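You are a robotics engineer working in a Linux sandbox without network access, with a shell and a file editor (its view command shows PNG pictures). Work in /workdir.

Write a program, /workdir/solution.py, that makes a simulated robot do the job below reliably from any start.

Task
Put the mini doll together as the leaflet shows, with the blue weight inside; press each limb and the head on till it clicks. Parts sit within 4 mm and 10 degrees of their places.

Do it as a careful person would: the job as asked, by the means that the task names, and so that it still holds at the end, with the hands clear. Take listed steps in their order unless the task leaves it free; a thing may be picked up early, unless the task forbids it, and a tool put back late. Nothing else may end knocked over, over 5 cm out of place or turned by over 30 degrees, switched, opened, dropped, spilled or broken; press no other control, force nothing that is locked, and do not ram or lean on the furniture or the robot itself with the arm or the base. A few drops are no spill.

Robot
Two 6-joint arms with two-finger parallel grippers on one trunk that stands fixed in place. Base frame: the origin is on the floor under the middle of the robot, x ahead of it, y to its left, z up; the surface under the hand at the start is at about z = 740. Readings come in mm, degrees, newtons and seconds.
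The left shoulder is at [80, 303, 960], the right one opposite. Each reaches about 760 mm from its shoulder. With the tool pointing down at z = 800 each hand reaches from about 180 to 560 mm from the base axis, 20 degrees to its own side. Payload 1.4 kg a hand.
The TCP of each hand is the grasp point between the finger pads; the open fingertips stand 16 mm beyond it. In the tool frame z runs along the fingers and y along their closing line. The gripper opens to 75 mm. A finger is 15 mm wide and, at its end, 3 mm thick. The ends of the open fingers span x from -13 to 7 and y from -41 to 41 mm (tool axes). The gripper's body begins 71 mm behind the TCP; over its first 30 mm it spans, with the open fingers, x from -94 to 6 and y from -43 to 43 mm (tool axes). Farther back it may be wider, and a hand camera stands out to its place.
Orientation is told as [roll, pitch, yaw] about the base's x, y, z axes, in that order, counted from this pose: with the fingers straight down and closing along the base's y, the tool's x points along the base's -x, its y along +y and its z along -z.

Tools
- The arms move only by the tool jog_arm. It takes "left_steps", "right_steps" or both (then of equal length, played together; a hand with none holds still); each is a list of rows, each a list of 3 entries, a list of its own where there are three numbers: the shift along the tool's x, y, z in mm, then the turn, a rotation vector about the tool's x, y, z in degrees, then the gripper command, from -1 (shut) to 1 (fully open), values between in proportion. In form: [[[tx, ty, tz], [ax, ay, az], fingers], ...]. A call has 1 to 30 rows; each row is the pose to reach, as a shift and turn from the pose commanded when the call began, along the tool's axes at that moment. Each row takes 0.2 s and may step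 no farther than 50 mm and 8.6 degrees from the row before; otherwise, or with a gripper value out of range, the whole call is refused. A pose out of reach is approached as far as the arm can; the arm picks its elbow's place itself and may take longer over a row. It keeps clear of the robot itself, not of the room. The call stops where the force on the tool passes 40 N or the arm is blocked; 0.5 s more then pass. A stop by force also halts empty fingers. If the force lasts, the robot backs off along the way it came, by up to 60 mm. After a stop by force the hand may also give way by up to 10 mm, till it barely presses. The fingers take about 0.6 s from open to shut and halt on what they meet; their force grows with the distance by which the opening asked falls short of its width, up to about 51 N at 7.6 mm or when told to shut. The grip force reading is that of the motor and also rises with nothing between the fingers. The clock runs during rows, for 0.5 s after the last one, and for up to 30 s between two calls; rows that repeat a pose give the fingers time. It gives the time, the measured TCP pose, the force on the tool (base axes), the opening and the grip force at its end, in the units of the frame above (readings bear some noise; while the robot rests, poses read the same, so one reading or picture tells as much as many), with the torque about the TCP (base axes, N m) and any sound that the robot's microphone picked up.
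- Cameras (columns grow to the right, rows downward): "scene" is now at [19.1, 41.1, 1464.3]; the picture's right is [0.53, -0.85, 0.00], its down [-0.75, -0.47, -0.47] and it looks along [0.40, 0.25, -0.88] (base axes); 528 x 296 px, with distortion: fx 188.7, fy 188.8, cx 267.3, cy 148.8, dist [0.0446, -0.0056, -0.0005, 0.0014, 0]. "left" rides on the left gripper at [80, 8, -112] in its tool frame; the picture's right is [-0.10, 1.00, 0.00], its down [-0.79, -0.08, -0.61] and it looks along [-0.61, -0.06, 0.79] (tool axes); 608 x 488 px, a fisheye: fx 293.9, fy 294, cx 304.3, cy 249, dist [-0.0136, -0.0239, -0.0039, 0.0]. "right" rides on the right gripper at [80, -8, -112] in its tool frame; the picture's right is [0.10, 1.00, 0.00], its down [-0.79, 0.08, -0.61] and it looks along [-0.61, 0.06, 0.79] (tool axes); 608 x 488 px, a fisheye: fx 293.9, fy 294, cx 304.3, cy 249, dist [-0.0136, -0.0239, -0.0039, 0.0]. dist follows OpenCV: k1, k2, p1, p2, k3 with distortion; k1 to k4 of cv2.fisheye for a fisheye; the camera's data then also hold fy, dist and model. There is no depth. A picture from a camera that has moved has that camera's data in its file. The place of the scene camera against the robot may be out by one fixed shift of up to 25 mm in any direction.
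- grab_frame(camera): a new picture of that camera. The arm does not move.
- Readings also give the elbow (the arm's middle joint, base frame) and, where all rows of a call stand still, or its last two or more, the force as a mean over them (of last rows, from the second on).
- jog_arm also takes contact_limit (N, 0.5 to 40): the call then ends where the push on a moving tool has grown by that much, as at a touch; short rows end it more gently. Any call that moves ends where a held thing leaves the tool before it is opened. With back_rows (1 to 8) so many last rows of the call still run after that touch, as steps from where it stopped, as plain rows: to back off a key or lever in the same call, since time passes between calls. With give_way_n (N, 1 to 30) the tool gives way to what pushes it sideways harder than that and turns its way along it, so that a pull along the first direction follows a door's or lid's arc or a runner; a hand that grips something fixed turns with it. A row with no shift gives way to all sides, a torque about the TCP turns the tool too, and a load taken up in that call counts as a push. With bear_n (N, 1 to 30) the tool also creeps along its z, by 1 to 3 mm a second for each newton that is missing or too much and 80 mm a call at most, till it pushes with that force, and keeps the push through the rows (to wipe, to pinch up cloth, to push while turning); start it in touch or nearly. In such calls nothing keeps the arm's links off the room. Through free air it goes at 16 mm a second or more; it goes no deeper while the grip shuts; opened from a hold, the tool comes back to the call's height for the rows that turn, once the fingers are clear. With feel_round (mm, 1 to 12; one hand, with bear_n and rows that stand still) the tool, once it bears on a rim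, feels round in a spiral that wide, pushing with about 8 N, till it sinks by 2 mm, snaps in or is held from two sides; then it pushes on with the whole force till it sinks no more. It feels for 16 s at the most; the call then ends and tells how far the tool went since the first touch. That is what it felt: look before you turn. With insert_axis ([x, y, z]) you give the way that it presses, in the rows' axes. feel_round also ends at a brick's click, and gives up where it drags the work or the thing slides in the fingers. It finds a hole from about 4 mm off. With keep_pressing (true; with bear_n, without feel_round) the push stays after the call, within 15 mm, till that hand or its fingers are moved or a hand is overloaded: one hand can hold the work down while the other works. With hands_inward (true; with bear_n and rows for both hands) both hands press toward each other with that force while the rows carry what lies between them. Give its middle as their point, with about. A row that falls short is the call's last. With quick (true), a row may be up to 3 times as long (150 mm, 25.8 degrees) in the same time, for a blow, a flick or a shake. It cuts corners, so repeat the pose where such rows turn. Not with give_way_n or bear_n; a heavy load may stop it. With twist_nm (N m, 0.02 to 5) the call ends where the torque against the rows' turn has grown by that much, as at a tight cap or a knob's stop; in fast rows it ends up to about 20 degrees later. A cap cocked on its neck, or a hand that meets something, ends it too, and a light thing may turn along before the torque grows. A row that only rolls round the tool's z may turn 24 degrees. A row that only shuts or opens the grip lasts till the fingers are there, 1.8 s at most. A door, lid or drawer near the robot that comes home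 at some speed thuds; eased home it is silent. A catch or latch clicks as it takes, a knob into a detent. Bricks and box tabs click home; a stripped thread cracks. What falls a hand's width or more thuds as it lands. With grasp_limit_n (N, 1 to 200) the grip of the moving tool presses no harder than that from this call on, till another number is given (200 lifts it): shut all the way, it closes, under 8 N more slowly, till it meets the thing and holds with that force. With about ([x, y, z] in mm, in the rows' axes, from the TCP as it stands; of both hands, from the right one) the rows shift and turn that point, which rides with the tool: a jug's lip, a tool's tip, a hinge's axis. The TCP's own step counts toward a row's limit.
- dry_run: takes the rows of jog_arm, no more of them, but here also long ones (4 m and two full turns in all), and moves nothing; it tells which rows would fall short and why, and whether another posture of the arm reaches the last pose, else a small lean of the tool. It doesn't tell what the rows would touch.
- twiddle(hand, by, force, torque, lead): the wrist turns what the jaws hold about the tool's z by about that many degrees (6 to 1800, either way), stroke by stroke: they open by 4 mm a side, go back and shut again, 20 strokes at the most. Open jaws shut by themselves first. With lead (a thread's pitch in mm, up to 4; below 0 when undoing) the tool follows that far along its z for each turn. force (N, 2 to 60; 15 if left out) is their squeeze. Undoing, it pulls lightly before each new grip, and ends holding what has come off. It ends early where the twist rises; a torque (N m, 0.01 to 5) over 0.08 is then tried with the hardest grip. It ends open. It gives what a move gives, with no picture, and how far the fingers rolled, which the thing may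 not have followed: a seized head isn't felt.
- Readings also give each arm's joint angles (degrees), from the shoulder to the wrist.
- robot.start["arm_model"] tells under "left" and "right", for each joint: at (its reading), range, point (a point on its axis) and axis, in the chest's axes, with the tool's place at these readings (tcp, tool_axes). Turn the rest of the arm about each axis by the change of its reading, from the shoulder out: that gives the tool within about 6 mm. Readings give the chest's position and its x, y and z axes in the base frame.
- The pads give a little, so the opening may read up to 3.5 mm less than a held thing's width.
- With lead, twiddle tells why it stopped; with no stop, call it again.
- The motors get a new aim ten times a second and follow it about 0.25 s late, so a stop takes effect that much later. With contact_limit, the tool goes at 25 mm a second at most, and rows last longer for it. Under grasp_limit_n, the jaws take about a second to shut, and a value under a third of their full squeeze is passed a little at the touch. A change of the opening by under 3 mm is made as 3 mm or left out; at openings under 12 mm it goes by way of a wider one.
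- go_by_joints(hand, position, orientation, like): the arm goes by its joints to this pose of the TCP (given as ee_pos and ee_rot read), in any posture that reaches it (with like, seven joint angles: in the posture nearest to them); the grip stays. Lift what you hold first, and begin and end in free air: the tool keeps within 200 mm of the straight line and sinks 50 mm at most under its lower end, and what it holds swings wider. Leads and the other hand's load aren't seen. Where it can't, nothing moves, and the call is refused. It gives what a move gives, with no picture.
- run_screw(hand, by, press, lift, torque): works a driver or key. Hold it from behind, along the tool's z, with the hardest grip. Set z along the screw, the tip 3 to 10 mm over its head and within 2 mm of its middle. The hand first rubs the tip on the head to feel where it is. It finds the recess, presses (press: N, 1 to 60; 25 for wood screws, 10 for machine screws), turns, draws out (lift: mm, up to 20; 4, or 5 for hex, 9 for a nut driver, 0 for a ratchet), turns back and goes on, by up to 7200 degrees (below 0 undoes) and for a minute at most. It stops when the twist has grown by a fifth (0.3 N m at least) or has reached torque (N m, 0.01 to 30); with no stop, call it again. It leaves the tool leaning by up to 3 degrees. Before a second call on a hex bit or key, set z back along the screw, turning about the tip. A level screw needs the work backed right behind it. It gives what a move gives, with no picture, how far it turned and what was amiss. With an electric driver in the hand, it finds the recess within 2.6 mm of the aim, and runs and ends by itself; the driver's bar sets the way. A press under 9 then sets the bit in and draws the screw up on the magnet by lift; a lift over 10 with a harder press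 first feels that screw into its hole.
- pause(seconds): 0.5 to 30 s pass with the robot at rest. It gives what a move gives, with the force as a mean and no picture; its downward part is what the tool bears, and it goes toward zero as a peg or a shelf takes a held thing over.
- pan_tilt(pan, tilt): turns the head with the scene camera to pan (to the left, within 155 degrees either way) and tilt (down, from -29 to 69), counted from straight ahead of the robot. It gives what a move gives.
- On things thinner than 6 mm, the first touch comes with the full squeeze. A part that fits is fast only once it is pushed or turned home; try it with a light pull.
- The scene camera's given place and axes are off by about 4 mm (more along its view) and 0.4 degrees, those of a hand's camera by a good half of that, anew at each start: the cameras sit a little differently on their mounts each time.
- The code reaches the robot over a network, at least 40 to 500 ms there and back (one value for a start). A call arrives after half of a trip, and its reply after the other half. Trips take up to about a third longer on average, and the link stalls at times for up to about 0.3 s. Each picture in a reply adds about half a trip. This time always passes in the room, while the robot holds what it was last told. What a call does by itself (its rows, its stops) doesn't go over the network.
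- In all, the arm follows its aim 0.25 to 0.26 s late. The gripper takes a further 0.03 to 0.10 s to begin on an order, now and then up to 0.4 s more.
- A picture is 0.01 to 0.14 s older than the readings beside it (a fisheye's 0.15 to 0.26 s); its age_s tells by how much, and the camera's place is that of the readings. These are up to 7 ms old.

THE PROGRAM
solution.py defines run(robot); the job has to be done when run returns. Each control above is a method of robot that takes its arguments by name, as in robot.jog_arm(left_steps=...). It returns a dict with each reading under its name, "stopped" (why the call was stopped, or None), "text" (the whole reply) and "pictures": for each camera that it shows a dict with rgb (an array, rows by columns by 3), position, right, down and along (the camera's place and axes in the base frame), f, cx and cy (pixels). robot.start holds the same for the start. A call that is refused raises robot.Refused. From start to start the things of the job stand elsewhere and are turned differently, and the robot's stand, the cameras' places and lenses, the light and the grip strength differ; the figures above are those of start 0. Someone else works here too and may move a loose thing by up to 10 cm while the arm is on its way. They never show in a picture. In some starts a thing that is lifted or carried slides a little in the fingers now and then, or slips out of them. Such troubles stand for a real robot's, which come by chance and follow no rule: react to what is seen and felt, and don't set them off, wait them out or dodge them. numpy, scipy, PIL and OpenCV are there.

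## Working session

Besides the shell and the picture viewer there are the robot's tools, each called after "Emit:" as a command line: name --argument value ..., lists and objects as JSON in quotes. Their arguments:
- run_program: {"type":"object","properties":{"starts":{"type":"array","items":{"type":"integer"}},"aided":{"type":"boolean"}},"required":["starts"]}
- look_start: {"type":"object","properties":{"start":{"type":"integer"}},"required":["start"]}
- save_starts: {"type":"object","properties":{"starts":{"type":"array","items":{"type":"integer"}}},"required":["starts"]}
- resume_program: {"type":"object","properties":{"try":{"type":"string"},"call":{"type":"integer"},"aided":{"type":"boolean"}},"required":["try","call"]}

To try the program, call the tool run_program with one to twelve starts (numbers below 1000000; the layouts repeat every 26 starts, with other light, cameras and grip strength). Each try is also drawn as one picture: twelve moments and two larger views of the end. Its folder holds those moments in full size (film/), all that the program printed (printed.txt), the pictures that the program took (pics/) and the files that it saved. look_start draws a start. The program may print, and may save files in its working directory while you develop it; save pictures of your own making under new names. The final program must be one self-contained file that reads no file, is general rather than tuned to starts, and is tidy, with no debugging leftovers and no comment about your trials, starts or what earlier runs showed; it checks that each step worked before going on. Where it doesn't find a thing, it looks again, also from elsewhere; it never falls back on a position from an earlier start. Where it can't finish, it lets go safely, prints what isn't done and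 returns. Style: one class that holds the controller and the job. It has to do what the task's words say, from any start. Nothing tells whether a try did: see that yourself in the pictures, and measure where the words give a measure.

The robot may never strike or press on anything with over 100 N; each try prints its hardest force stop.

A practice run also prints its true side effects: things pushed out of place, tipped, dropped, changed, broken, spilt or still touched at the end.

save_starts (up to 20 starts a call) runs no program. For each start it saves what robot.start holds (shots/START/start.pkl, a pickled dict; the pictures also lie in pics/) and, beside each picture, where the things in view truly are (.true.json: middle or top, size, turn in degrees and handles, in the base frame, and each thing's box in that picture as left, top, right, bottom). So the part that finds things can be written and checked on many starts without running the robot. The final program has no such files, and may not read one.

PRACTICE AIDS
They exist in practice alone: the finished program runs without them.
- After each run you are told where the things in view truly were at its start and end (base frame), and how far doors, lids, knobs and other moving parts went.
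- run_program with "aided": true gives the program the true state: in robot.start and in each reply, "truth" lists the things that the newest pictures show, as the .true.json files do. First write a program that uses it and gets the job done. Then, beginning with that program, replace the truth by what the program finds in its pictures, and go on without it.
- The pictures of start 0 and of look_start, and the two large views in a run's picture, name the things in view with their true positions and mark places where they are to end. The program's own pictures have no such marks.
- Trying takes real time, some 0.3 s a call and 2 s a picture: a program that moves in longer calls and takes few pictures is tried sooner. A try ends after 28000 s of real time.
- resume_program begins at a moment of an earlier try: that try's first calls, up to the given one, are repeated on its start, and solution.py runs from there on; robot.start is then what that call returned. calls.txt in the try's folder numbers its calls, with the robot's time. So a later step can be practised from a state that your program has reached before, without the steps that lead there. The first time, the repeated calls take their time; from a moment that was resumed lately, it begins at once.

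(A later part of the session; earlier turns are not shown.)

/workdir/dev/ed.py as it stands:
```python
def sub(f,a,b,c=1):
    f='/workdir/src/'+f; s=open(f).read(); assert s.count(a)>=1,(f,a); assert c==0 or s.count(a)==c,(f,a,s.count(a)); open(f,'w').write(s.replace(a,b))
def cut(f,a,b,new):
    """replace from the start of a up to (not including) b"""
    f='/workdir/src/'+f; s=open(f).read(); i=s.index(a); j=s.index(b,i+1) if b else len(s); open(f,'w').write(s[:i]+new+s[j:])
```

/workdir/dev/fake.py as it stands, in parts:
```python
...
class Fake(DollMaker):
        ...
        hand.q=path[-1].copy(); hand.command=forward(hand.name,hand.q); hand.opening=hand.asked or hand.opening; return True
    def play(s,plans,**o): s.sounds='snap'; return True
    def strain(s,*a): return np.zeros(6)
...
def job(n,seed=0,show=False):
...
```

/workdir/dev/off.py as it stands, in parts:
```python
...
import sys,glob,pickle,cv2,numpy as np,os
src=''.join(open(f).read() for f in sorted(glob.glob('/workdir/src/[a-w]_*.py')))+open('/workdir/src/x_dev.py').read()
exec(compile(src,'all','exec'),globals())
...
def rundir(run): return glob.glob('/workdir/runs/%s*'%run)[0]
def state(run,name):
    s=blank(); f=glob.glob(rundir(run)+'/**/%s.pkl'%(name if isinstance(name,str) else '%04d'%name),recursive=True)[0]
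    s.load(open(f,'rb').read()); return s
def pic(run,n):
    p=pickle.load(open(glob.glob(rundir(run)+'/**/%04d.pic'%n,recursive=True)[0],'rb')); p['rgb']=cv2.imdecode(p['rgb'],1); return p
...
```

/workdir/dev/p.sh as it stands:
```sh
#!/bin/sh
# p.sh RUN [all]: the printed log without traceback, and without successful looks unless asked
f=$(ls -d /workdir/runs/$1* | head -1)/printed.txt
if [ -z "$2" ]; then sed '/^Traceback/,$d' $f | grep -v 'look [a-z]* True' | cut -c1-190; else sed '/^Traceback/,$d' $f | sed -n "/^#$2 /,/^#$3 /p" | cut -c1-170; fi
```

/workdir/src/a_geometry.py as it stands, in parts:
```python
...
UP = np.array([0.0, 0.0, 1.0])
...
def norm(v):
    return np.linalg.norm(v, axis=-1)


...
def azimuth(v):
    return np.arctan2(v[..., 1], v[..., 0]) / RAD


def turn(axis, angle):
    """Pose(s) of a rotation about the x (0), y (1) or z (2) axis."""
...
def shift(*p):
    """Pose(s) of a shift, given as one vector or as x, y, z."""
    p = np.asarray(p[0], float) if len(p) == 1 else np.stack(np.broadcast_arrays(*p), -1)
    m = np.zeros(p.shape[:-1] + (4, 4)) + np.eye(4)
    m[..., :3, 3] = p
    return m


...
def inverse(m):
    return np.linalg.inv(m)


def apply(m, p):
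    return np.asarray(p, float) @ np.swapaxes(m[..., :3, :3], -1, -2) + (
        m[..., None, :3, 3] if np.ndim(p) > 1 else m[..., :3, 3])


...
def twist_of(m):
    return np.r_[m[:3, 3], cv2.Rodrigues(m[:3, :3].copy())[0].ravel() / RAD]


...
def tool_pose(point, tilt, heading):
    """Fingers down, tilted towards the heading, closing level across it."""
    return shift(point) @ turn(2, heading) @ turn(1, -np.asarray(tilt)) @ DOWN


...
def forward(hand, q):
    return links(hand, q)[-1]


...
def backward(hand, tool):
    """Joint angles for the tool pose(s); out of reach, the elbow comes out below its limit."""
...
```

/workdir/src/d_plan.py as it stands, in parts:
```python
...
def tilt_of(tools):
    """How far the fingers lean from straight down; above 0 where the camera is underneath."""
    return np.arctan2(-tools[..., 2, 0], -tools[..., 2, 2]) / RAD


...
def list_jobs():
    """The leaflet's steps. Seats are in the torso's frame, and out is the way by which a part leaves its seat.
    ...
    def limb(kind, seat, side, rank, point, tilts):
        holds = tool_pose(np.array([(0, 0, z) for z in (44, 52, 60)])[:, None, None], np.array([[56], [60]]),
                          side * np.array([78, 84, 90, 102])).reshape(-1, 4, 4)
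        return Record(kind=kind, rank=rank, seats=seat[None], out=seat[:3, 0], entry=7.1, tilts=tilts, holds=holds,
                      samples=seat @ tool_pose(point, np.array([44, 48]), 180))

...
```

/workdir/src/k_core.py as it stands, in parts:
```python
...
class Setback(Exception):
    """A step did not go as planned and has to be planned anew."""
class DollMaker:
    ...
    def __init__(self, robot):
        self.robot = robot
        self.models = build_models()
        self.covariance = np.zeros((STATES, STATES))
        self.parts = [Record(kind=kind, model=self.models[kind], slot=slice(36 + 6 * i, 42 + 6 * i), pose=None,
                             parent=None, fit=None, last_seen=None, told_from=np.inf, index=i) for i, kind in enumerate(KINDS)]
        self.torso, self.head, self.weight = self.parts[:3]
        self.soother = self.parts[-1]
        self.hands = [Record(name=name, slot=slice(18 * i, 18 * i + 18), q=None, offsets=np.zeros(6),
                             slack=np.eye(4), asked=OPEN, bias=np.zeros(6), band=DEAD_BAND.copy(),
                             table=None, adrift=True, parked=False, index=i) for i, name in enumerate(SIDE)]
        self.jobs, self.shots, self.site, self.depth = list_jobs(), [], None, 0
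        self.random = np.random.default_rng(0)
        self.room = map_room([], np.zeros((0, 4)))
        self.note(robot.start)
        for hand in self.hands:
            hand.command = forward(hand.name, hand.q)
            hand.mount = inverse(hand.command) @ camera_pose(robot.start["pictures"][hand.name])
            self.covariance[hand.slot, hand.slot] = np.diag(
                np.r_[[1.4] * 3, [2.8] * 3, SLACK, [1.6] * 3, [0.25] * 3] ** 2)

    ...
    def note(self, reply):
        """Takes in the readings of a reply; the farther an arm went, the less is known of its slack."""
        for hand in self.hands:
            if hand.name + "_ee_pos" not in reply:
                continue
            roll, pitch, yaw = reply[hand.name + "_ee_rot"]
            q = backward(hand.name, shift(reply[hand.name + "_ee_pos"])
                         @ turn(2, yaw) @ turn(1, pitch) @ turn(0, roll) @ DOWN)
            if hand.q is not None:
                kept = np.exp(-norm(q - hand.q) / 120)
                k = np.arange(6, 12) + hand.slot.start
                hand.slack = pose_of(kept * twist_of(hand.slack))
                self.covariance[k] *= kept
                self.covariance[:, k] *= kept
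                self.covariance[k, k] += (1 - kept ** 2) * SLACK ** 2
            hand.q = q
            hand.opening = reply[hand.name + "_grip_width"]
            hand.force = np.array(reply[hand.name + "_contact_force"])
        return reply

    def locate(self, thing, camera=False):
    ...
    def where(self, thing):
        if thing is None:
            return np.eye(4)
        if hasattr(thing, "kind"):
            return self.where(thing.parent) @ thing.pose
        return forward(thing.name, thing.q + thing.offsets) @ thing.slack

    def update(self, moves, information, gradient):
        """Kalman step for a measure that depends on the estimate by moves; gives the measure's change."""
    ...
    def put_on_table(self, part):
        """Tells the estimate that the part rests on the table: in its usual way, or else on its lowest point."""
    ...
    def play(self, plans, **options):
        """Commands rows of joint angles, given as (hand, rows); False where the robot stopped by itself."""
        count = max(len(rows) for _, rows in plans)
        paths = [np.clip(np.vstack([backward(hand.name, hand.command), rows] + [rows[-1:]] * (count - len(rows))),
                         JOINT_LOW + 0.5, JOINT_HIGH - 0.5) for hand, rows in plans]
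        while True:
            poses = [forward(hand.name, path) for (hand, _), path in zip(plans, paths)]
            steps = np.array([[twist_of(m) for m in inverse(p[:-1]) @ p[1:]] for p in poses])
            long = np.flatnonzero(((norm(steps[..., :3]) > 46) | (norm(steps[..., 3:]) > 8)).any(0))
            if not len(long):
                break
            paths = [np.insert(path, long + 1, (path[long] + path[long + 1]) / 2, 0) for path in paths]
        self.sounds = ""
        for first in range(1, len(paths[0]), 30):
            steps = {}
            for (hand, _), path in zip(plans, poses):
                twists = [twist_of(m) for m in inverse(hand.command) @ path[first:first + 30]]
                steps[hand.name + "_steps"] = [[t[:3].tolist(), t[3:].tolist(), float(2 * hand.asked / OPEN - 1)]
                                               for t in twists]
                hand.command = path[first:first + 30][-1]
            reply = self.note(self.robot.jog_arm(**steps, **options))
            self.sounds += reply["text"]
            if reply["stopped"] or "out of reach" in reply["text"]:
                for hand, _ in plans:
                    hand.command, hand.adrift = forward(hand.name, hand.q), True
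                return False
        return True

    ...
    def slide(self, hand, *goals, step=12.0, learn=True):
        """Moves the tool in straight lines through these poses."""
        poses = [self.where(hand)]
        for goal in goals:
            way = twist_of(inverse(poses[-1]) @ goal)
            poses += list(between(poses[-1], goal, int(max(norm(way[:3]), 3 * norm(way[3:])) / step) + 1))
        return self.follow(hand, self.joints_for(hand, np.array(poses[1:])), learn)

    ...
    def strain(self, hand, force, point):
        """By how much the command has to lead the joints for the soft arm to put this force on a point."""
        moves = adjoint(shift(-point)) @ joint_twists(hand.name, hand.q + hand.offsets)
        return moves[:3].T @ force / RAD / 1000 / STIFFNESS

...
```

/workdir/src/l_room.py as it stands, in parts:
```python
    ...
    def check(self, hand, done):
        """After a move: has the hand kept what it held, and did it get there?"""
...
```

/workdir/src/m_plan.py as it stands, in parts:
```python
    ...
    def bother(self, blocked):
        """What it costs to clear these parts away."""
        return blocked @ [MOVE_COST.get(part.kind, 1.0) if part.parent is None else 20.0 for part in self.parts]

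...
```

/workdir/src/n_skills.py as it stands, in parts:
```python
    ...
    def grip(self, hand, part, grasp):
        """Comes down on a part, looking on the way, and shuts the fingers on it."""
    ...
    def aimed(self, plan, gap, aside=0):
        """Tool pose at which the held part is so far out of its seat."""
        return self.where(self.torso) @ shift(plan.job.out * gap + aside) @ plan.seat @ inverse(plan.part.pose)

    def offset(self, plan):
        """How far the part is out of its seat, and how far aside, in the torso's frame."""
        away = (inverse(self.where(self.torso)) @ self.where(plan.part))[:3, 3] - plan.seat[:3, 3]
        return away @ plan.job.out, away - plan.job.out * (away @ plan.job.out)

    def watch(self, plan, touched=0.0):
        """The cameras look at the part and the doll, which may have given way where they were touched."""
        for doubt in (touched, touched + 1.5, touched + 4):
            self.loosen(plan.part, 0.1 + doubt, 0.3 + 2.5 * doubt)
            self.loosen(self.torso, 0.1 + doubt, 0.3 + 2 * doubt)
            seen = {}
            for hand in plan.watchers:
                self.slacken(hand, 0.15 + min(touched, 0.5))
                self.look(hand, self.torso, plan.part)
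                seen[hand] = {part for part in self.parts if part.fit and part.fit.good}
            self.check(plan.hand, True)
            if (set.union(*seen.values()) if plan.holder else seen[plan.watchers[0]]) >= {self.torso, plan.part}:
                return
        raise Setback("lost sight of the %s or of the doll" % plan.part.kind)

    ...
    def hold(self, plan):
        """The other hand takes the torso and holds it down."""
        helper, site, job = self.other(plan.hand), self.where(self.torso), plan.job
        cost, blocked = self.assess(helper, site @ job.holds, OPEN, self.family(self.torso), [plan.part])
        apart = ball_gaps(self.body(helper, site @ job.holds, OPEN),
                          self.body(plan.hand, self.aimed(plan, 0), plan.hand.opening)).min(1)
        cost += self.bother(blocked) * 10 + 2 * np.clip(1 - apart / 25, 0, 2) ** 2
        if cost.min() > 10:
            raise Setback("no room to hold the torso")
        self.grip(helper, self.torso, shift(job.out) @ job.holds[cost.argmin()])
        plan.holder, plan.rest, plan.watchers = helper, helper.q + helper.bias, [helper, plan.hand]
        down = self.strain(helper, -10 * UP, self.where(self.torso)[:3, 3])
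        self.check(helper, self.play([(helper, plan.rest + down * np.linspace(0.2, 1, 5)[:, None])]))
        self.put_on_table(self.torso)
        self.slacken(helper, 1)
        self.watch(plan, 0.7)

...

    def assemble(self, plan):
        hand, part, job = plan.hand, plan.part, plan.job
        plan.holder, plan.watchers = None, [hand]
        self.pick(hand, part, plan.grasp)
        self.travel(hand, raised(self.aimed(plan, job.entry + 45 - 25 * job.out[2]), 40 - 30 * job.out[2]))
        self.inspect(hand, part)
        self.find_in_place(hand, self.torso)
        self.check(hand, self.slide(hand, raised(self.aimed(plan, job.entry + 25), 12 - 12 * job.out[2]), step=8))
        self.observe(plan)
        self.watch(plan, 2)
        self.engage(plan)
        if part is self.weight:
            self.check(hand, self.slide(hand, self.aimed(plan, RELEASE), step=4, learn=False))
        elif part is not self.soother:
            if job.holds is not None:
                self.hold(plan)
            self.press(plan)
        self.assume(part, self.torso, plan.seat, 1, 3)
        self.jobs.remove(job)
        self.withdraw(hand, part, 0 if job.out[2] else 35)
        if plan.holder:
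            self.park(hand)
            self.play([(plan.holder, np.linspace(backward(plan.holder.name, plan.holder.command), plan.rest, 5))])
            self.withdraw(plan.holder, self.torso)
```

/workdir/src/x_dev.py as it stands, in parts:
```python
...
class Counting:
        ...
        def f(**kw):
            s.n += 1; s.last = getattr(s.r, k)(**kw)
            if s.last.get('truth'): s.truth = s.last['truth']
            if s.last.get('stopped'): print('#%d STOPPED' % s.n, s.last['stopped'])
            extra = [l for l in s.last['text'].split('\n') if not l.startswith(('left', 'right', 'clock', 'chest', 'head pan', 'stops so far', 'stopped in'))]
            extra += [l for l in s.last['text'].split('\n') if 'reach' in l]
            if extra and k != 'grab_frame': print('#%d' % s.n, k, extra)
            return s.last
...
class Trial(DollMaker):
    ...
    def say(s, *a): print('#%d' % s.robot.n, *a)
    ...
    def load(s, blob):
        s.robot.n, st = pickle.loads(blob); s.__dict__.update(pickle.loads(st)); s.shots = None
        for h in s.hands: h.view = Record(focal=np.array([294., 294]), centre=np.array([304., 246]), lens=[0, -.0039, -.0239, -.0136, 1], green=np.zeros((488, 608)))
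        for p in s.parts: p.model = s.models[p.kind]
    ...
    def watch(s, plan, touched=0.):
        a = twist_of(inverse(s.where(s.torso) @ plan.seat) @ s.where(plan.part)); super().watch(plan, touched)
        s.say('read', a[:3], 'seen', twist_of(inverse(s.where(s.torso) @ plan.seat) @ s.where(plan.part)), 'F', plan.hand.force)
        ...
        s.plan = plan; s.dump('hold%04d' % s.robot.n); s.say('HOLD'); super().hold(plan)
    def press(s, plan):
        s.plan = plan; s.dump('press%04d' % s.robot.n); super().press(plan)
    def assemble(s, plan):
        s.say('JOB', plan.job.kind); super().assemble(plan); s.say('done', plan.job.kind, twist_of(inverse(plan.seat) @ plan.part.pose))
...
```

View /workdir/tmp/a.png

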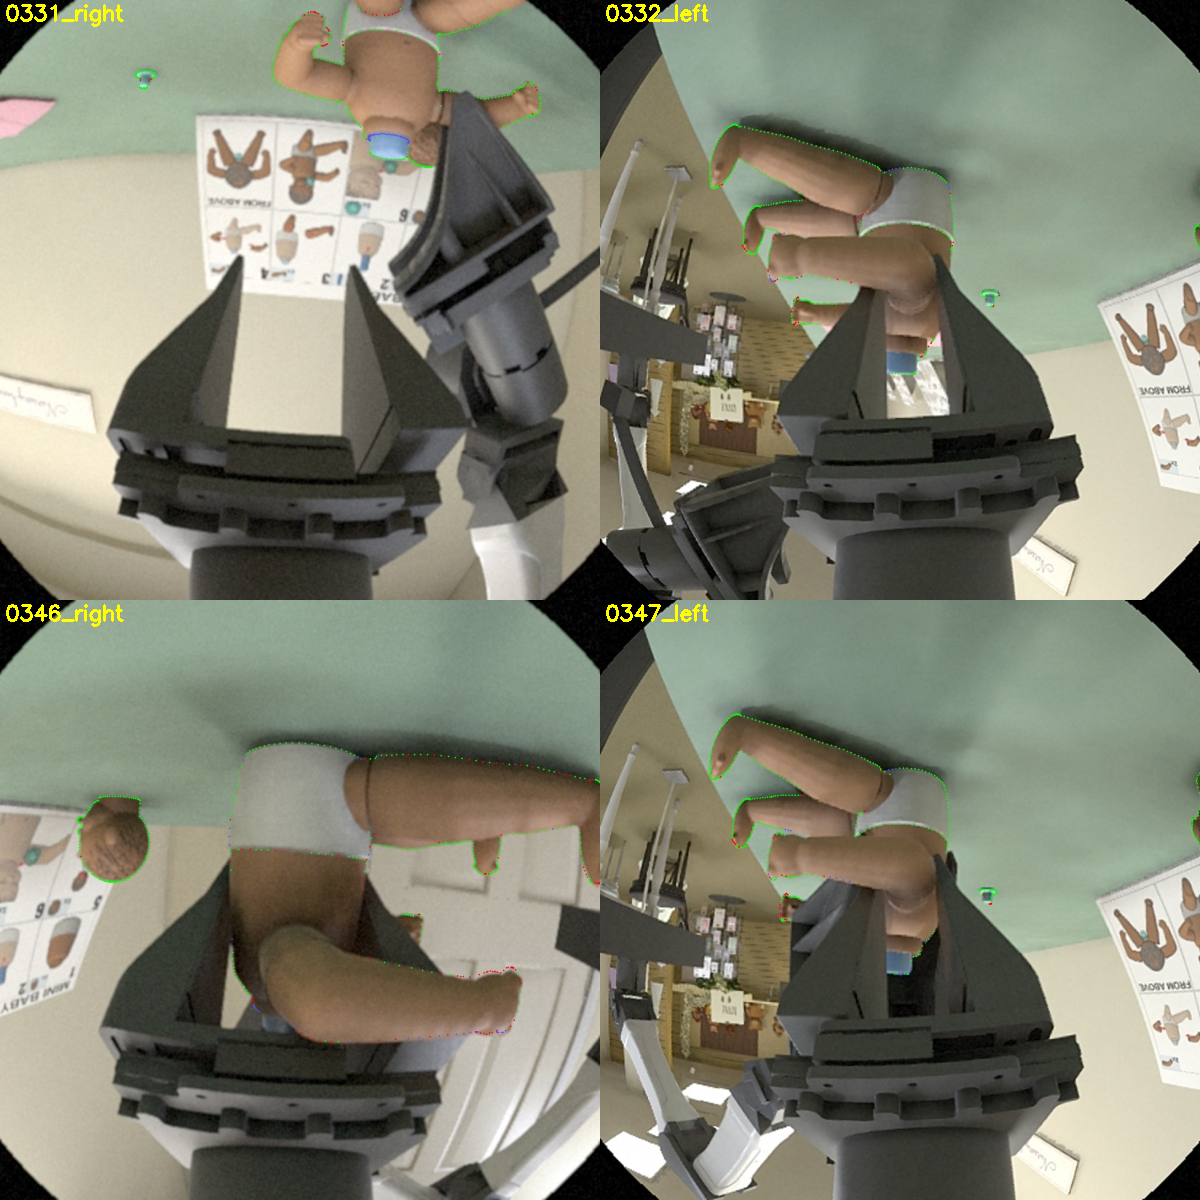

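```bash
cd /workdir/dev; export OMP_NUM_THREADS=1 OPENBLAS_NUM_THREADS=1; cat > t24.py <<'E'
from off import *
for run,a,b in (('033',153,154),('034',210,211),('034',263,264),('034',346,347)):
    h=pic(run,a)['hand']=='right'; pre=max(int(f[-8:-4]) for f in glob.glob(rundir(run)+'/dbg/*.pic') if int(f[-8:-4])<a)
    s0=state(run,pre); s1=state(run,'press%04d'%b)
    for s in (s0,s1):
        T=inverse(s.where(s.torso))@s.where(s.hands[h]); print(run,a,T[:3,3],'tilt %.1f'%tilt_of(T),'closing az %.1f'%azimuth(T[:3,1]),'z %.2f'%T[2,1],'open',s.hands[h].opening)
    print('   torso moved',twist_of(inverse(s0.where(s0.torso))@s1.where(s1.torso)),'hand moved',twist_of(inverse(s0.where(s0.hands[h]))@s1.where(s1.hands[h])),'slack',twist_of(s1.hands[h].slack)-twist_of(s0.hands[h].slack))
E
python3 t24.py
```

```text
033 153 [ 0.83 -2.04 41.97] tilt 59.8 closing az 167.9 z -0.01 open 74.5
033 153 [ 0.57 -2.38 42.79] tilt 59.7 closing az 168.0 z -0.01 open 47.2
   torso moved [-0.84 -0.08  0.04 -0.01  0.29  0.12] hand moved [-0.45  0.78 -0.94 -0.2   0.1   0.08] slack [-2.24 -0.46 -0.25 -0.07 -0.39  0.34]
034 210 [ 1.72 -1.4  60.65] tilt 60.0 closing az 12.0 z -0.00 open 74.9
034 210 [-1.16  0.36 60.05] tilt 59.6 closing az 12.6 z 0.02 open 45.2
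   torso moved [-0.81 -0.08  0.31  0.03  1.55 -0.86] hand moved [ 1.26 -1.67 -1.64  0.29  0.76 -0.15] slack [-1.36 -3.34 -2.53  0.36 -0.35 -0.36]
034 263 [-0.43 -0.03 42.48] tilt 59.7 closing az 174.2 z 0.01 open 74.9
034 263 [ 0.39 -0.13 43.16] tilt 59.8 closing az 174.3 z -0.00 open 48.0
   torso moved [ 0.58  0.8   0.12  0.17  0.06 -0.3 ] hand moved [-1.06 -1.39  0.2   0.45 -0.28 -0.32] slack [-2.57  0.69 -0.23  0.09 -0.51  0.25]
034 346 [ 0.54 -0.56 52.95] tilt 60.0 closing az -12.0 z 0.00 open 74.9
034 346 [-1.38  0.1  52.85] tilt 58.9 closing az -6.1 z 0.01 open 46.8
   torso moved [-1.99  1.54  0.19 -0.57  1.17 -5.68] hand moved [ 0.99 -3.3  -1.93  0.24  0.36 -0.78] slack [-2.63 -5.13 -2.08  0.34 -0.36 -0.77]
```

```bash
cd /workdir/dev; export OMP_NUM_THREADS=1 OPENBLAS_NUM_THREADS=1; python3 - <<'E'
from ed import *
sub('d_plan.py','''np.array([[56], [60]]),
                          side * np.array([78, 84, 90, 102])).reshape(-1, 4, 4)''','''np.array([[56], [62]]),
                          side * np.array([79, 85, 90, 96])).reshape(-1, 4, 4) @ shift(2, 0, -5)''')
sub('k_core.py','''        self.sounds = ""
''','')
sub('k_core.py','''            self.sounds += reply["text"]
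''','')
sub('k_core.py','''            hand.force = np.array(reply[hand.name + "_contact_force"])
''','''            hand.force = np.array(reply[hand.name + "_contact_force"])
        self.clicked |= "snap" in reply.get("text", "") or "click" in reply.get("text", "")
''')
sub('k_core.py','''self.jobs, self.shots, self.site, self.depth = list_jobs(), [], None, 0''','''self.jobs, self.shots, self.site, self.depth, self.clicked = list_jobs(), [], None, 0, False''')
cut('n_skills.py','    def offset(self','    def watch(self','''    def offset(self, plan):
        """How far the part is out of its seat and how far aside, in the torso's frame, and by how much it is turned."""
        pose = inverse(self.where(self.torso)) @ self.where(plan.part)
        away, turned = pose[:3, 3] - plan.seat[:3, 3], norm(twist_of(inverse(plan.seat) @ pose)[3:])
        return away @ plan.job.out, away - plan.job.out * (away @ plan.job.out), turned

''')
cut('n_skills.py','''        cost += self.bother(blocked) * 10 + 2''','    def assemble(self','''        cost += self.bother(blocked) * 10 + 2 * np.clip(1 - apart / 30, 0, 2) ** 2 + 25 * job.holds[:, 1, 1] ** 2
        if cost.min() > 10:
            raise Setback("no room to hold the torso")
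        self.grip(helper, self.torso, shift(job.out) @ job.holds[cost.argmin()])
        plan.holder, plan.watchers = helper, [helper, plan.hand]
        self.put_on_table(self.torso)
        self.watch(plan, 0.7)

    def engage(self, plan):
        """Strokes towards the seat, each aimed by how the last one missed, till the part has entered."""
        hand, entry, aim = plan.hand, plan.job.entry, np.zeros(3)
        for attempt in range(12):
            self.check(hand, self.slide(hand, self.aimed(plan, entry + 12, aim), step=4))
            self.check(hand, self.slide(hand, self.aimed(plan, entry + 3, aim), step=1.5, learn=False))
            self.watch(plan)
            gap, aside, _ = self.offset(plan)
            if norm(aside) < 0.8 + 0.15 * attempt:
                self.check(hand, self.slide(hand, self.aimed(plan, entry - 6, aim), step=1.2, learn=False))
                self.watch(plan, 0.5)
                gap, aside, _ = self.offset(plan)
                if gap < entry - 2.5 or self.clicked:
                    return
            aim -= 0.7 * aside
        raise Setback("the %s won't enter" % plan.part.kind)

    def pulse(self, plan, force, lean):
        """One push on the part, with the holder pushing back. Leaning keeps the hands' bodies apart."""
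        site = self.where(self.torso)
        push, point = -force * site[:3, :3] @ plan.job.out, apply(site, plan.seat[:3, 3])
        leads = [(plan.hand, self.strain(plan.hand, push, point))]
        if plan.holder:
            leads.append((plan.holder, self.strain(plan.holder, -0.7 * push, point)
                          + self.strain(plan.holder, -0.4 * force * UP, site[:3, 3])))
        shares, plans = np.r_[np.linspace(0, 1, 8), 1, 1, np.linspace(1, 0, 7)], []
        for hand, lead in leads:
            tools = forward(hand.name, backward(hand.name, hand.command) + lead * shares[:, None])
            plans.append((hand, backward(hand.name, tools @ turn(1, -lean * shares))))
        return self.play(plans)

    def press(self, plan):
        """Pushes harder and harder till the part clicks, and enters it anew where it has come askew."""
        force, lean = 8, 0
        for _ in range(12):
            gap, aside, turned = self.offset(plan)
            if not self.clicked and (gap > plan.job.entry - 2 or norm(aside) > 2 or turned > 4):
                self.check(plan.hand, self.slide(plan.hand, self.aimed(plan, gap, aside), step=1.5, learn=False))
                self.engage(plan)
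            done = self.clicked or self.pulse(plan, force, lean)
            if self.clicked:
                return
            force, lean = (min(force + 3, 28), lean) if done else (force, min(lean + 6, 18))
            self.watch(plan, 0.7)
        raise Setback("the %s doesn't click" % plan.part.kind)

''')
sub('n_skills.py','''            self.play([(plan.holder, np.linspace(backward(plan.holder.name, plan.holder.command), plan.rest, 5))])
''','')
sub('n_skills.py','''        plan.holder, plan.watchers = None, [hand]
''','''        plan.holder, plan.watchers, self.clicked = None, [hand], False
''')
sub('x_dev.py','''s.shots = None
''','''s.shots = None; s.clicked = False
        for j in s.jobs:
            for k in list_jobs():
                if k.kind == j.kind and norm(k.seats[0, :3, 3] - j.seats[0, :3, 3]) < 12: j.__dict__.update(k.__dict__)
''')
sub('x_dev.py','''    def press(s, plan):''','''    def pulse(s, plan, *a):
        r = super().pulse(plan, *a); s.say('pulse', plan.job.kind, a, r, 'SNAP' * s.clicked); return r
    def press(s, plan):''')
sub('../dev/fake.py',"s.sounds='snap'; return True","s.clicked=True; return True")
E
python3 - <<'E'
from off import *
T=tool_pose((0,0,0),50,0); print(tilt_of(T@turn(1,-5)), list_jobs()[1].holds[:4,1,1])
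E
cd ..; ./resume.sh 034 P0301
```

```text
55.0 [ 0.19  0.09  0.   -0.1 ]
```

Emit:
resume_program --try "034_start10" --call 301 --aided true

```text
start 10: the program ran to its end; ended at 845 s after 207 calls; force stops 0; side effects: none; picture: runs/035_start10/film.png
truly, at the start (base frame, mm): mini doll torso middle [464.0, 153.0, 788.0], turned -141.0 degrees; body weight middle [543.0, 154.0, 781.0], turned -44.0 degrees; mini doll leg middle [435.0, 289.0, 758.0], turned 23.0 degrees; mini doll leg middle [455.0, -4.0, 758.0], turned 14.0 degrees; mini doll arm middle [668.0, 327.0, 750.0], turned -144.0 degrees; mini doll arm middle [552.0, 3.0, 750.0], turned 165.0 degrees; mini doll head middle [646.0, 204.0, 774.0], turned 57.0 degrees; magnetic soother middle [607.0, -91.0, 748.0], turned 166.0 degrees; pink baby t-shirt middle [583.0, -450.0, 742.0], its own corners (two of the hem, then the upper outer ends) [[416.0, -603.0, 742.0], [388.0, -335.0, 745.0], [649.0, -233.0, 743.0], [693.0, -649.0, 743.0]], the middle of its top edge [743.0, -433.0, 742.0], 100% lying open
truly, at the end (base frame, mm): mini doll torso middle [468.0, 105.0, 788.0], turned -95.0 degrees; mini doll leg middle [408.0, 142.0, 760.0], turned 67.0 degrees; mini doll leg middle [403.0, 79.0, 760.0], turned -77.0 degrees; mini doll arm middle [444.0, 153.0, 810.0], turned -171.0 degrees; mini doll arm middle [436.0, 62.0, 809.0], turned 161.0 degrees; mini doll head middle [465.0, 105.0, 862.0], turned -95.0 degrees; magnetic soother middle [425.0, 109.0, 846.0], turned 85.0 degrees; pink baby t-shirt middle [583.0, -450.0, 742.0], its own corners (two of the hem, then the upper outer ends) [[416.0, -603.0, 742.0], [388.0, -335.0, 745.0], [649.0,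 -233.0, 743.0], [693.0, -649.0, 743.0]], the middle of its top edge [743.0, -433.0, 742.0], 100% lying open
th:1.00/31/0
#478 read [ 2.16 -1.05  3.55] seen [ 2.05 -1.38  4.07  0.05 -0.32  0.48] F [-1.9 -3.1  0.1]
#481 look left True torso:0.81/148/0 head:0.98/239/0 leg:0.98/166/0 lefta:0.89/39/0 sooth:0.78/51/1
#482 look right True torso:0.81/240/0 head:0.92/148/0 leg:0.88/290/0 leg:0.86/242/0 lefta:0.88/197/0 right:0.90/202/0 sooth:0.92/32/0
#482 read [-2.24  0.7   3.21] seen [-2.35  0.83  2.36 -0.13 -0.56 -0.51] F [-1.7 -4.3  0.2]
#485 look left True torso:0.81/148/0 head:0.98/239/0 leg:0.99/161/0 lefta:0.88/45/0 sooth:0.78/49/0
#486 look right True torso:0.82/243/0 head:0.91/139/0 leg:0.89/337/0 leg:0.87/272/0 lefta:0.83/202/0 right:0.92/201/0 sooth:0.96/31/0
#486 read [ 1.53 -1.31  3.63] seen [ 1.83 -1.28  3.58  0.03 -0.34  0.3 ] F [-1.3 -3.9 -0.3]
#489 look left True torso:0.83/150/0 head:0.98/242/0 leg:0.98/166/2 lefta:0.89/38/0 sooth:0.79/51/0
#490 look right True torso:0.81/255/0 head:0.91/148/0 leg:0.89/298/0 leg:0.84/256/0 lefta:0.85/198/0 right:0.92/196/0 sooth:0.98/31/0
#490 read [-0.56  1.2   3.13] seen [-1.19  0.81  2.73  0.71 -0.53 -0.21] F [-0.7 -2.8 -0.2]
#493 look left True torso:0.84/149/0 head:0.98/242/0 leg:0.99/162/0 lefta:0.93/37/0 sooth:0.73/51/0
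#494 look right True torso:0.83/256/0 head:0.93/146/0 leg:0.90/291/0 leg:0.86/259/0 lefta:0.84/195/0 right:0.92/194/0 sooth:0.97/31/0
#494 read [-2.04 -0.83  2.9 ] seen [-2.09 -0.91  3.13  0.41 -0.32 -0.57] F [-2.2 -3.3  0.7]
#497 look left True torso:0.85/157/0 head:0.98/244/0 leg:0.98/165/5 lefta:0.87/38/0 sooth:0.71/54/0
#498 look right True torso:0.79/248/0 head:0.89/148/0 leg:0.89/300/0 leg:0.87/251/2 lefta:0.82/195/0 right:0.93/197/0 sooth:0.91/31/0
#498 read [0.2  0.61 3.61] seen [-0.3   0.31  2.89  0.67 -0.78 -0.24] F [-1.5 -4.4  0.6]
#499 jog_arm ['heard: snap']
#500 look left False torso:0.84/162/1 head:0.94/249/2 leg:0.99/170/0 lefta:0.99/26/0 !sooth:0.23/29/0
#501 look right True torso:0.79/230/1 head:0.94/142/0 leg:0.88/349/1 leg:0.89/262/0 lefta:0.82/205/0 right:0.85/204/0 sooth:0.96/31/0
#502 look left True torso:0.82/151/0 head:0.98/249/0 leg:0.99/168/0 lefta:0.90/36/0 sooth:0.70/39/0
#503 look right True torso:0.81/242/0 head:0.94/142/0 leg:0.88/372/1 leg:0.87/258/0 lefta:0.84/210/0 right:0.84/200/0 sooth:0.86/31/0
#503 read [-0.66  1.03 -4.24] seen [ 2.09 -2.47  0.58  0.56  2.45  0.31] F [ 0.6  2.5 -1.7]
#505 look right False torso:0.79/238/2 !head:0.23/102/0 !leg:0.37/330/6 leg:0.70/256/5 lefta:0.72/217/1 right:0.61/216/1 !sooth:0.10/123/1
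#506 done soother [0. 0. 0. 0. 0. 0.]
```

```bash
cd /workdir && dev/p.sh 035 | grep -v 'look .* False'; tail -5 runs/035*/printed.txt;  ls runs/035*/dbg/*.pkl | xargs -n1 basename | grep '^[a-zP]' | tr '\n' ' '
```

```text
#301 JOB right arm
#301 PICK left right arm at [638.93 316.59 752.3   -4.26  -3.58 119.8 ] tilt 48
#312 picked 21.8 [ 0.71 -0.45  1.67  0.86  3.14  0.24]
#319 read [32.08 -1.52 11.12] seen [34.56 -2.32 11.79  0.6  -0.6  -1.09] F [-0.6  0.4  1.2]
#323 read [ 9.16 -1.21 -0.41] seen [ 9.41 -0.89 -0.98  0.02  0.17  0.1 ] F [-1.   0.1  0.1]
#327 read [10.17  0.33  0.49] seen [10.32  0.24  0.92 -0.29 -0.11 -0.05] F [-1.8  1.  -0.3]
#331 read [10.88  0.1  -1.04] seen [10.93  0.   -1.1  -0.21  0.07  0.2 ] F [-1.5  0.1  0.5]
#334 read [ 3.45 -0.31 -2.34] seen [ 7.35  2.25 -4.38  1.41  1.52  3.47] F [-3.   0.8  0.1]
#338 read [ 9.71 -1.21  3.  ] seen [ 8.38  0.3   4.36 -0.89 -1.62  1.1 ] F [-2.3  1.5  0.8]
#342 read [10.66 -2.76 -0.51] seen [10.89 -2.7  -0.29 -0.61 -0.35  0.46] F [-2.7  0.3  0.6]
#346 read [ 9.92 -1.23 -0.82] seen [10.06 -0.94 -0.51 -0.09  0.02  0.01] F [-0.9  1.3  0.4]
#349 read [2.14 0.11 0.72] seen [ 2.23  0.25 -0.19  0.15  0.05 -0.33] F [ 1.8  1.2 -0.8]
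#349 HOLD
#361 read [1.82 1.09 0.98] seen [ 2.32 -0.13  0.29 -0.1  -0.06 -0.05] F [ 1.4 -0.1 -2.6]
#362 jog_arm ['heard: snap']
#362 pulse right arm (8, 0) True SNAP
#369 done right arm [ 0.44  0.09  0.   -0.15  0.53  0.45]
#369 PICK left head at [634.36 198.73 739.81   0.15   0.11 -33.75] tilt 32
#385 picked 54.2 [ 0.85  0.83  0.99  0.33 -0.35 -0.16]
#385 PUT [ 585.97  222.58  740.      0.      0.   -112.08]
#396 settle left False 6 [ 1.72 -1.14  2.33 -0.32 -0.53  0.46] bias [-0.05 -0.28  0.16 -0.16 -0.19 -0.1 ] band [0.27 0.55 0.57 0.57 0.48 0.32]
#402 put [-0.02 -0.53  0.08 -0.09  0.03  0.06]
#402 JOB head
#402 PICK left head at [ 585.49  222.8   740.08   -0.03    0.11 -112.01] tilt 16
#415 picked 56.9 [-0.81  0.13  1.66 -0.23  0.49  0.34]
#422 read [-0.82  0.9  27.42] seen [-1.1   0.28 28.16 -0.29  0.06 -0.1 ] F [-2.2  0.9 -0.9]
#426 read [0.34 0.91 9.1 ] seen [ 0.23  0.98  8.66 -0.13 -0.09 -0.23] F [-0.1 -0.5  1.3]
#430 read [-0.61  0.26 10.59] seen [-0.21  1.55  9.93  0.01  0.15 -0.19] F [ 1.4 -0.8  0. ]
#434 read [-0.61 -2.4  11.22] seen [-0.49 -0.97 11.32 -0.02  0.08 -0.16] F [ 0.9 -1.5  0.9]
#437 read [ 0.16 -0.88  0.87] seen [-0.16 -0.74  1.18 -0.1  -0.04 -0.35] F [ 0.  -1.   0.6]
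#438 pulse head (8, 0) True 
#440 read [ 0.17  0.1  -1.89] seen [-0.02 -0.38 -1.73  0.25  0.   -0.57] F [-2.6  0.6  0.1]
#441 jog_arm ['heard: snap']
#441 pulse head (11, 0) True SNAP
#444 done head [ 0.15 -0.11 -2.08  0.51 -0.05 -0.67]
#444 JOB soother
#444 PICK right soother at [592.45 -96.37 740.23   0.3    0.29   1.24] tilt -24
#459 settle right False 6 [-0.24  0.26  0.    0.67  1.24 -0.05] bias [-0.05 -0.19 -0.2   0.18 -0.08 -0.02] band [0.28 0.59 0.41 0.42 0.45 0.41]
#462 picked 10.5 [-0.8   0.54 -0.3   1.34  1.61 -0.06]
#470 read [-7.88  7.29 24.77] seen [-8.7   6.6  24.27  0.87  4.64 -0.13] F [-0.4  0.6  2.2]
#474 read [0.83 0.53 4.58] seen [ 0.7   0.4   3.92 -0.4  -0.55 -0.34] F [-2.4 -2.6  0.7]
#478 read [ 2.16 -1.05  3.55] seen [ 2.05 -1.38  4.07  0.05 -0.32  0.48] F [-1.9 -3.1  0.1]
#482 read [-2.24  0.7   3.21] seen [-2.35  0.83  2.36 -0.13 -0.56 -0.51] F [-1.7 -4.3  0.2]
#486 read [ 1.53 -1.31  3.63] seen [ 1.83 -1.28  3.58  0.03 -0.34  0.3 ] F [-1.3 -3.9 -0.3]
#490 read [-0.56  1.2   3.13] seen [-1.19  0.81  2.73  0.71 -0.53 -0.21] F [-0.7 -2.8 -0.2]
#494 read [-2.04 -0.83  2.9 ] seen [-2.09 -0.91  3.13  0.41 -0.32 -0.57] F [-2.2 -3.3  0.7]
#498 read [0.2  0.61 3.61] seen [-0.3   0.31  2.89  0.67 -0.78 -0.24] F [-1.5 -4.4  0.6]
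#499 jog_arm ['heard: snap']
#503 read [-0.66  1.03 -4.24] seen [ 2.09 -2.47  0.58  0.56  2.45  0.31] F [ 0.6  2.5 -1.7]
#506 done soother [0. 0. 0. 0. 0. 0.]
#502 look left True torso:0.82/151/0 head:0.98/249/0 leg:0.99/168/0 lefta:0.90/36/0 sooth:0.70/39/0
#503 look right True torso:0.81/242/0 head:0.94/142/0 leg:0.88/372/1 leg:0.87/258/0 lefta:0.84/210/0 right:0.84/200/0 sooth:0.86/31/0
#503 read [-0.66  1.03 -4.24] seen [ 2.09 -2.47  0.58  0.56  2.45  0.31] F [ 0.6  2.5 -1.7]
#505 look right False torso:0.79/238/2 !head:0.23/102/0 !leg:0.37/330/6 leg:0.70/256/5 lefta:0.72/217/1 right:0.61/216/1 !sooth:0.10/123/1
#506 done soother [0. 0. 0. 0. 0. 0.]
P0301.pkl P0369.pkl P0402.pkl P0444.pkl hold0349.pkl press0361.pkl press0437.pkl 
```

```bash
cd /workdir; ls; ls src dev runs | head -120; wc -l src/*.py
```

```text
build.sh
dbg
dev
old
pics
resume.sh
runs
shots
solution.py
src
start0
tmp
dev:
ba.py
base.py
e1.py
e2.py
e3.py
e4.py
e5.py
e6.py
ed.py
eng.py
fake.py
fl.py
off.py
p.sh
raw.py
refine.py
rooms.py
sf2.py
shapefit.py
shapes.py
show.py
sv.py
t1.py
t10.py
t11.py
t12.py
t13.py
t14.py
t15.py
t16.py
t17.py
t18.py
t19.py
t2.py
t20.py
t21.py
t22.py
t23.py
t24.py
t3.py
t4.py
t5.py
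t6.py
t7.py
t8.py
t9.py
vis.py

runs:
002_start1
004_start3
005_start0
006_start16
006_start2
007_start16
008_start0
009_start13
010_start13
011_start13
012_start13
013_start13
014_start13
014_start39
014_start65
015_start13
016_start13
017_start13
018_start13
019_start13
020_start13
021_start13
022_start13
023_start13
024_start13
025_start0
025_start1
025_start10
025_start11
025_start2
025_start3
025_start4
025_start5
025_start6
025_start7
025_start8
025_start9
026_start12
026_start13
026_start14
026_start15
026_start16
026_start17
026_start18
026_start19
026_start20
026_start21
026_start22
026_start23
027_start24
027_start25
028_start9
029_start10
030_start10
031_start10
032_start10
033_start10
034_start10
035_start10

src:
a_geometry.py
b_models.py
c_vision.py
d_plan.py
e12.py
e9.py
k_core.py
l_room.py
m_plan.py
   212 src/a_geometry.py
   201 src/b_models.py
   296 src/c_vision.py
   119 src/d_plan.py
    37 src/e12.py
    74 src/e9.py
   451 src/k_core.py
   184 src/l_room.py
   219 src/m_plan.py
   197 src/n_skills.py
    30 src/o_run.py
   115 src/x_dev.py
     3 src/z_blob.py
  2138 total
```

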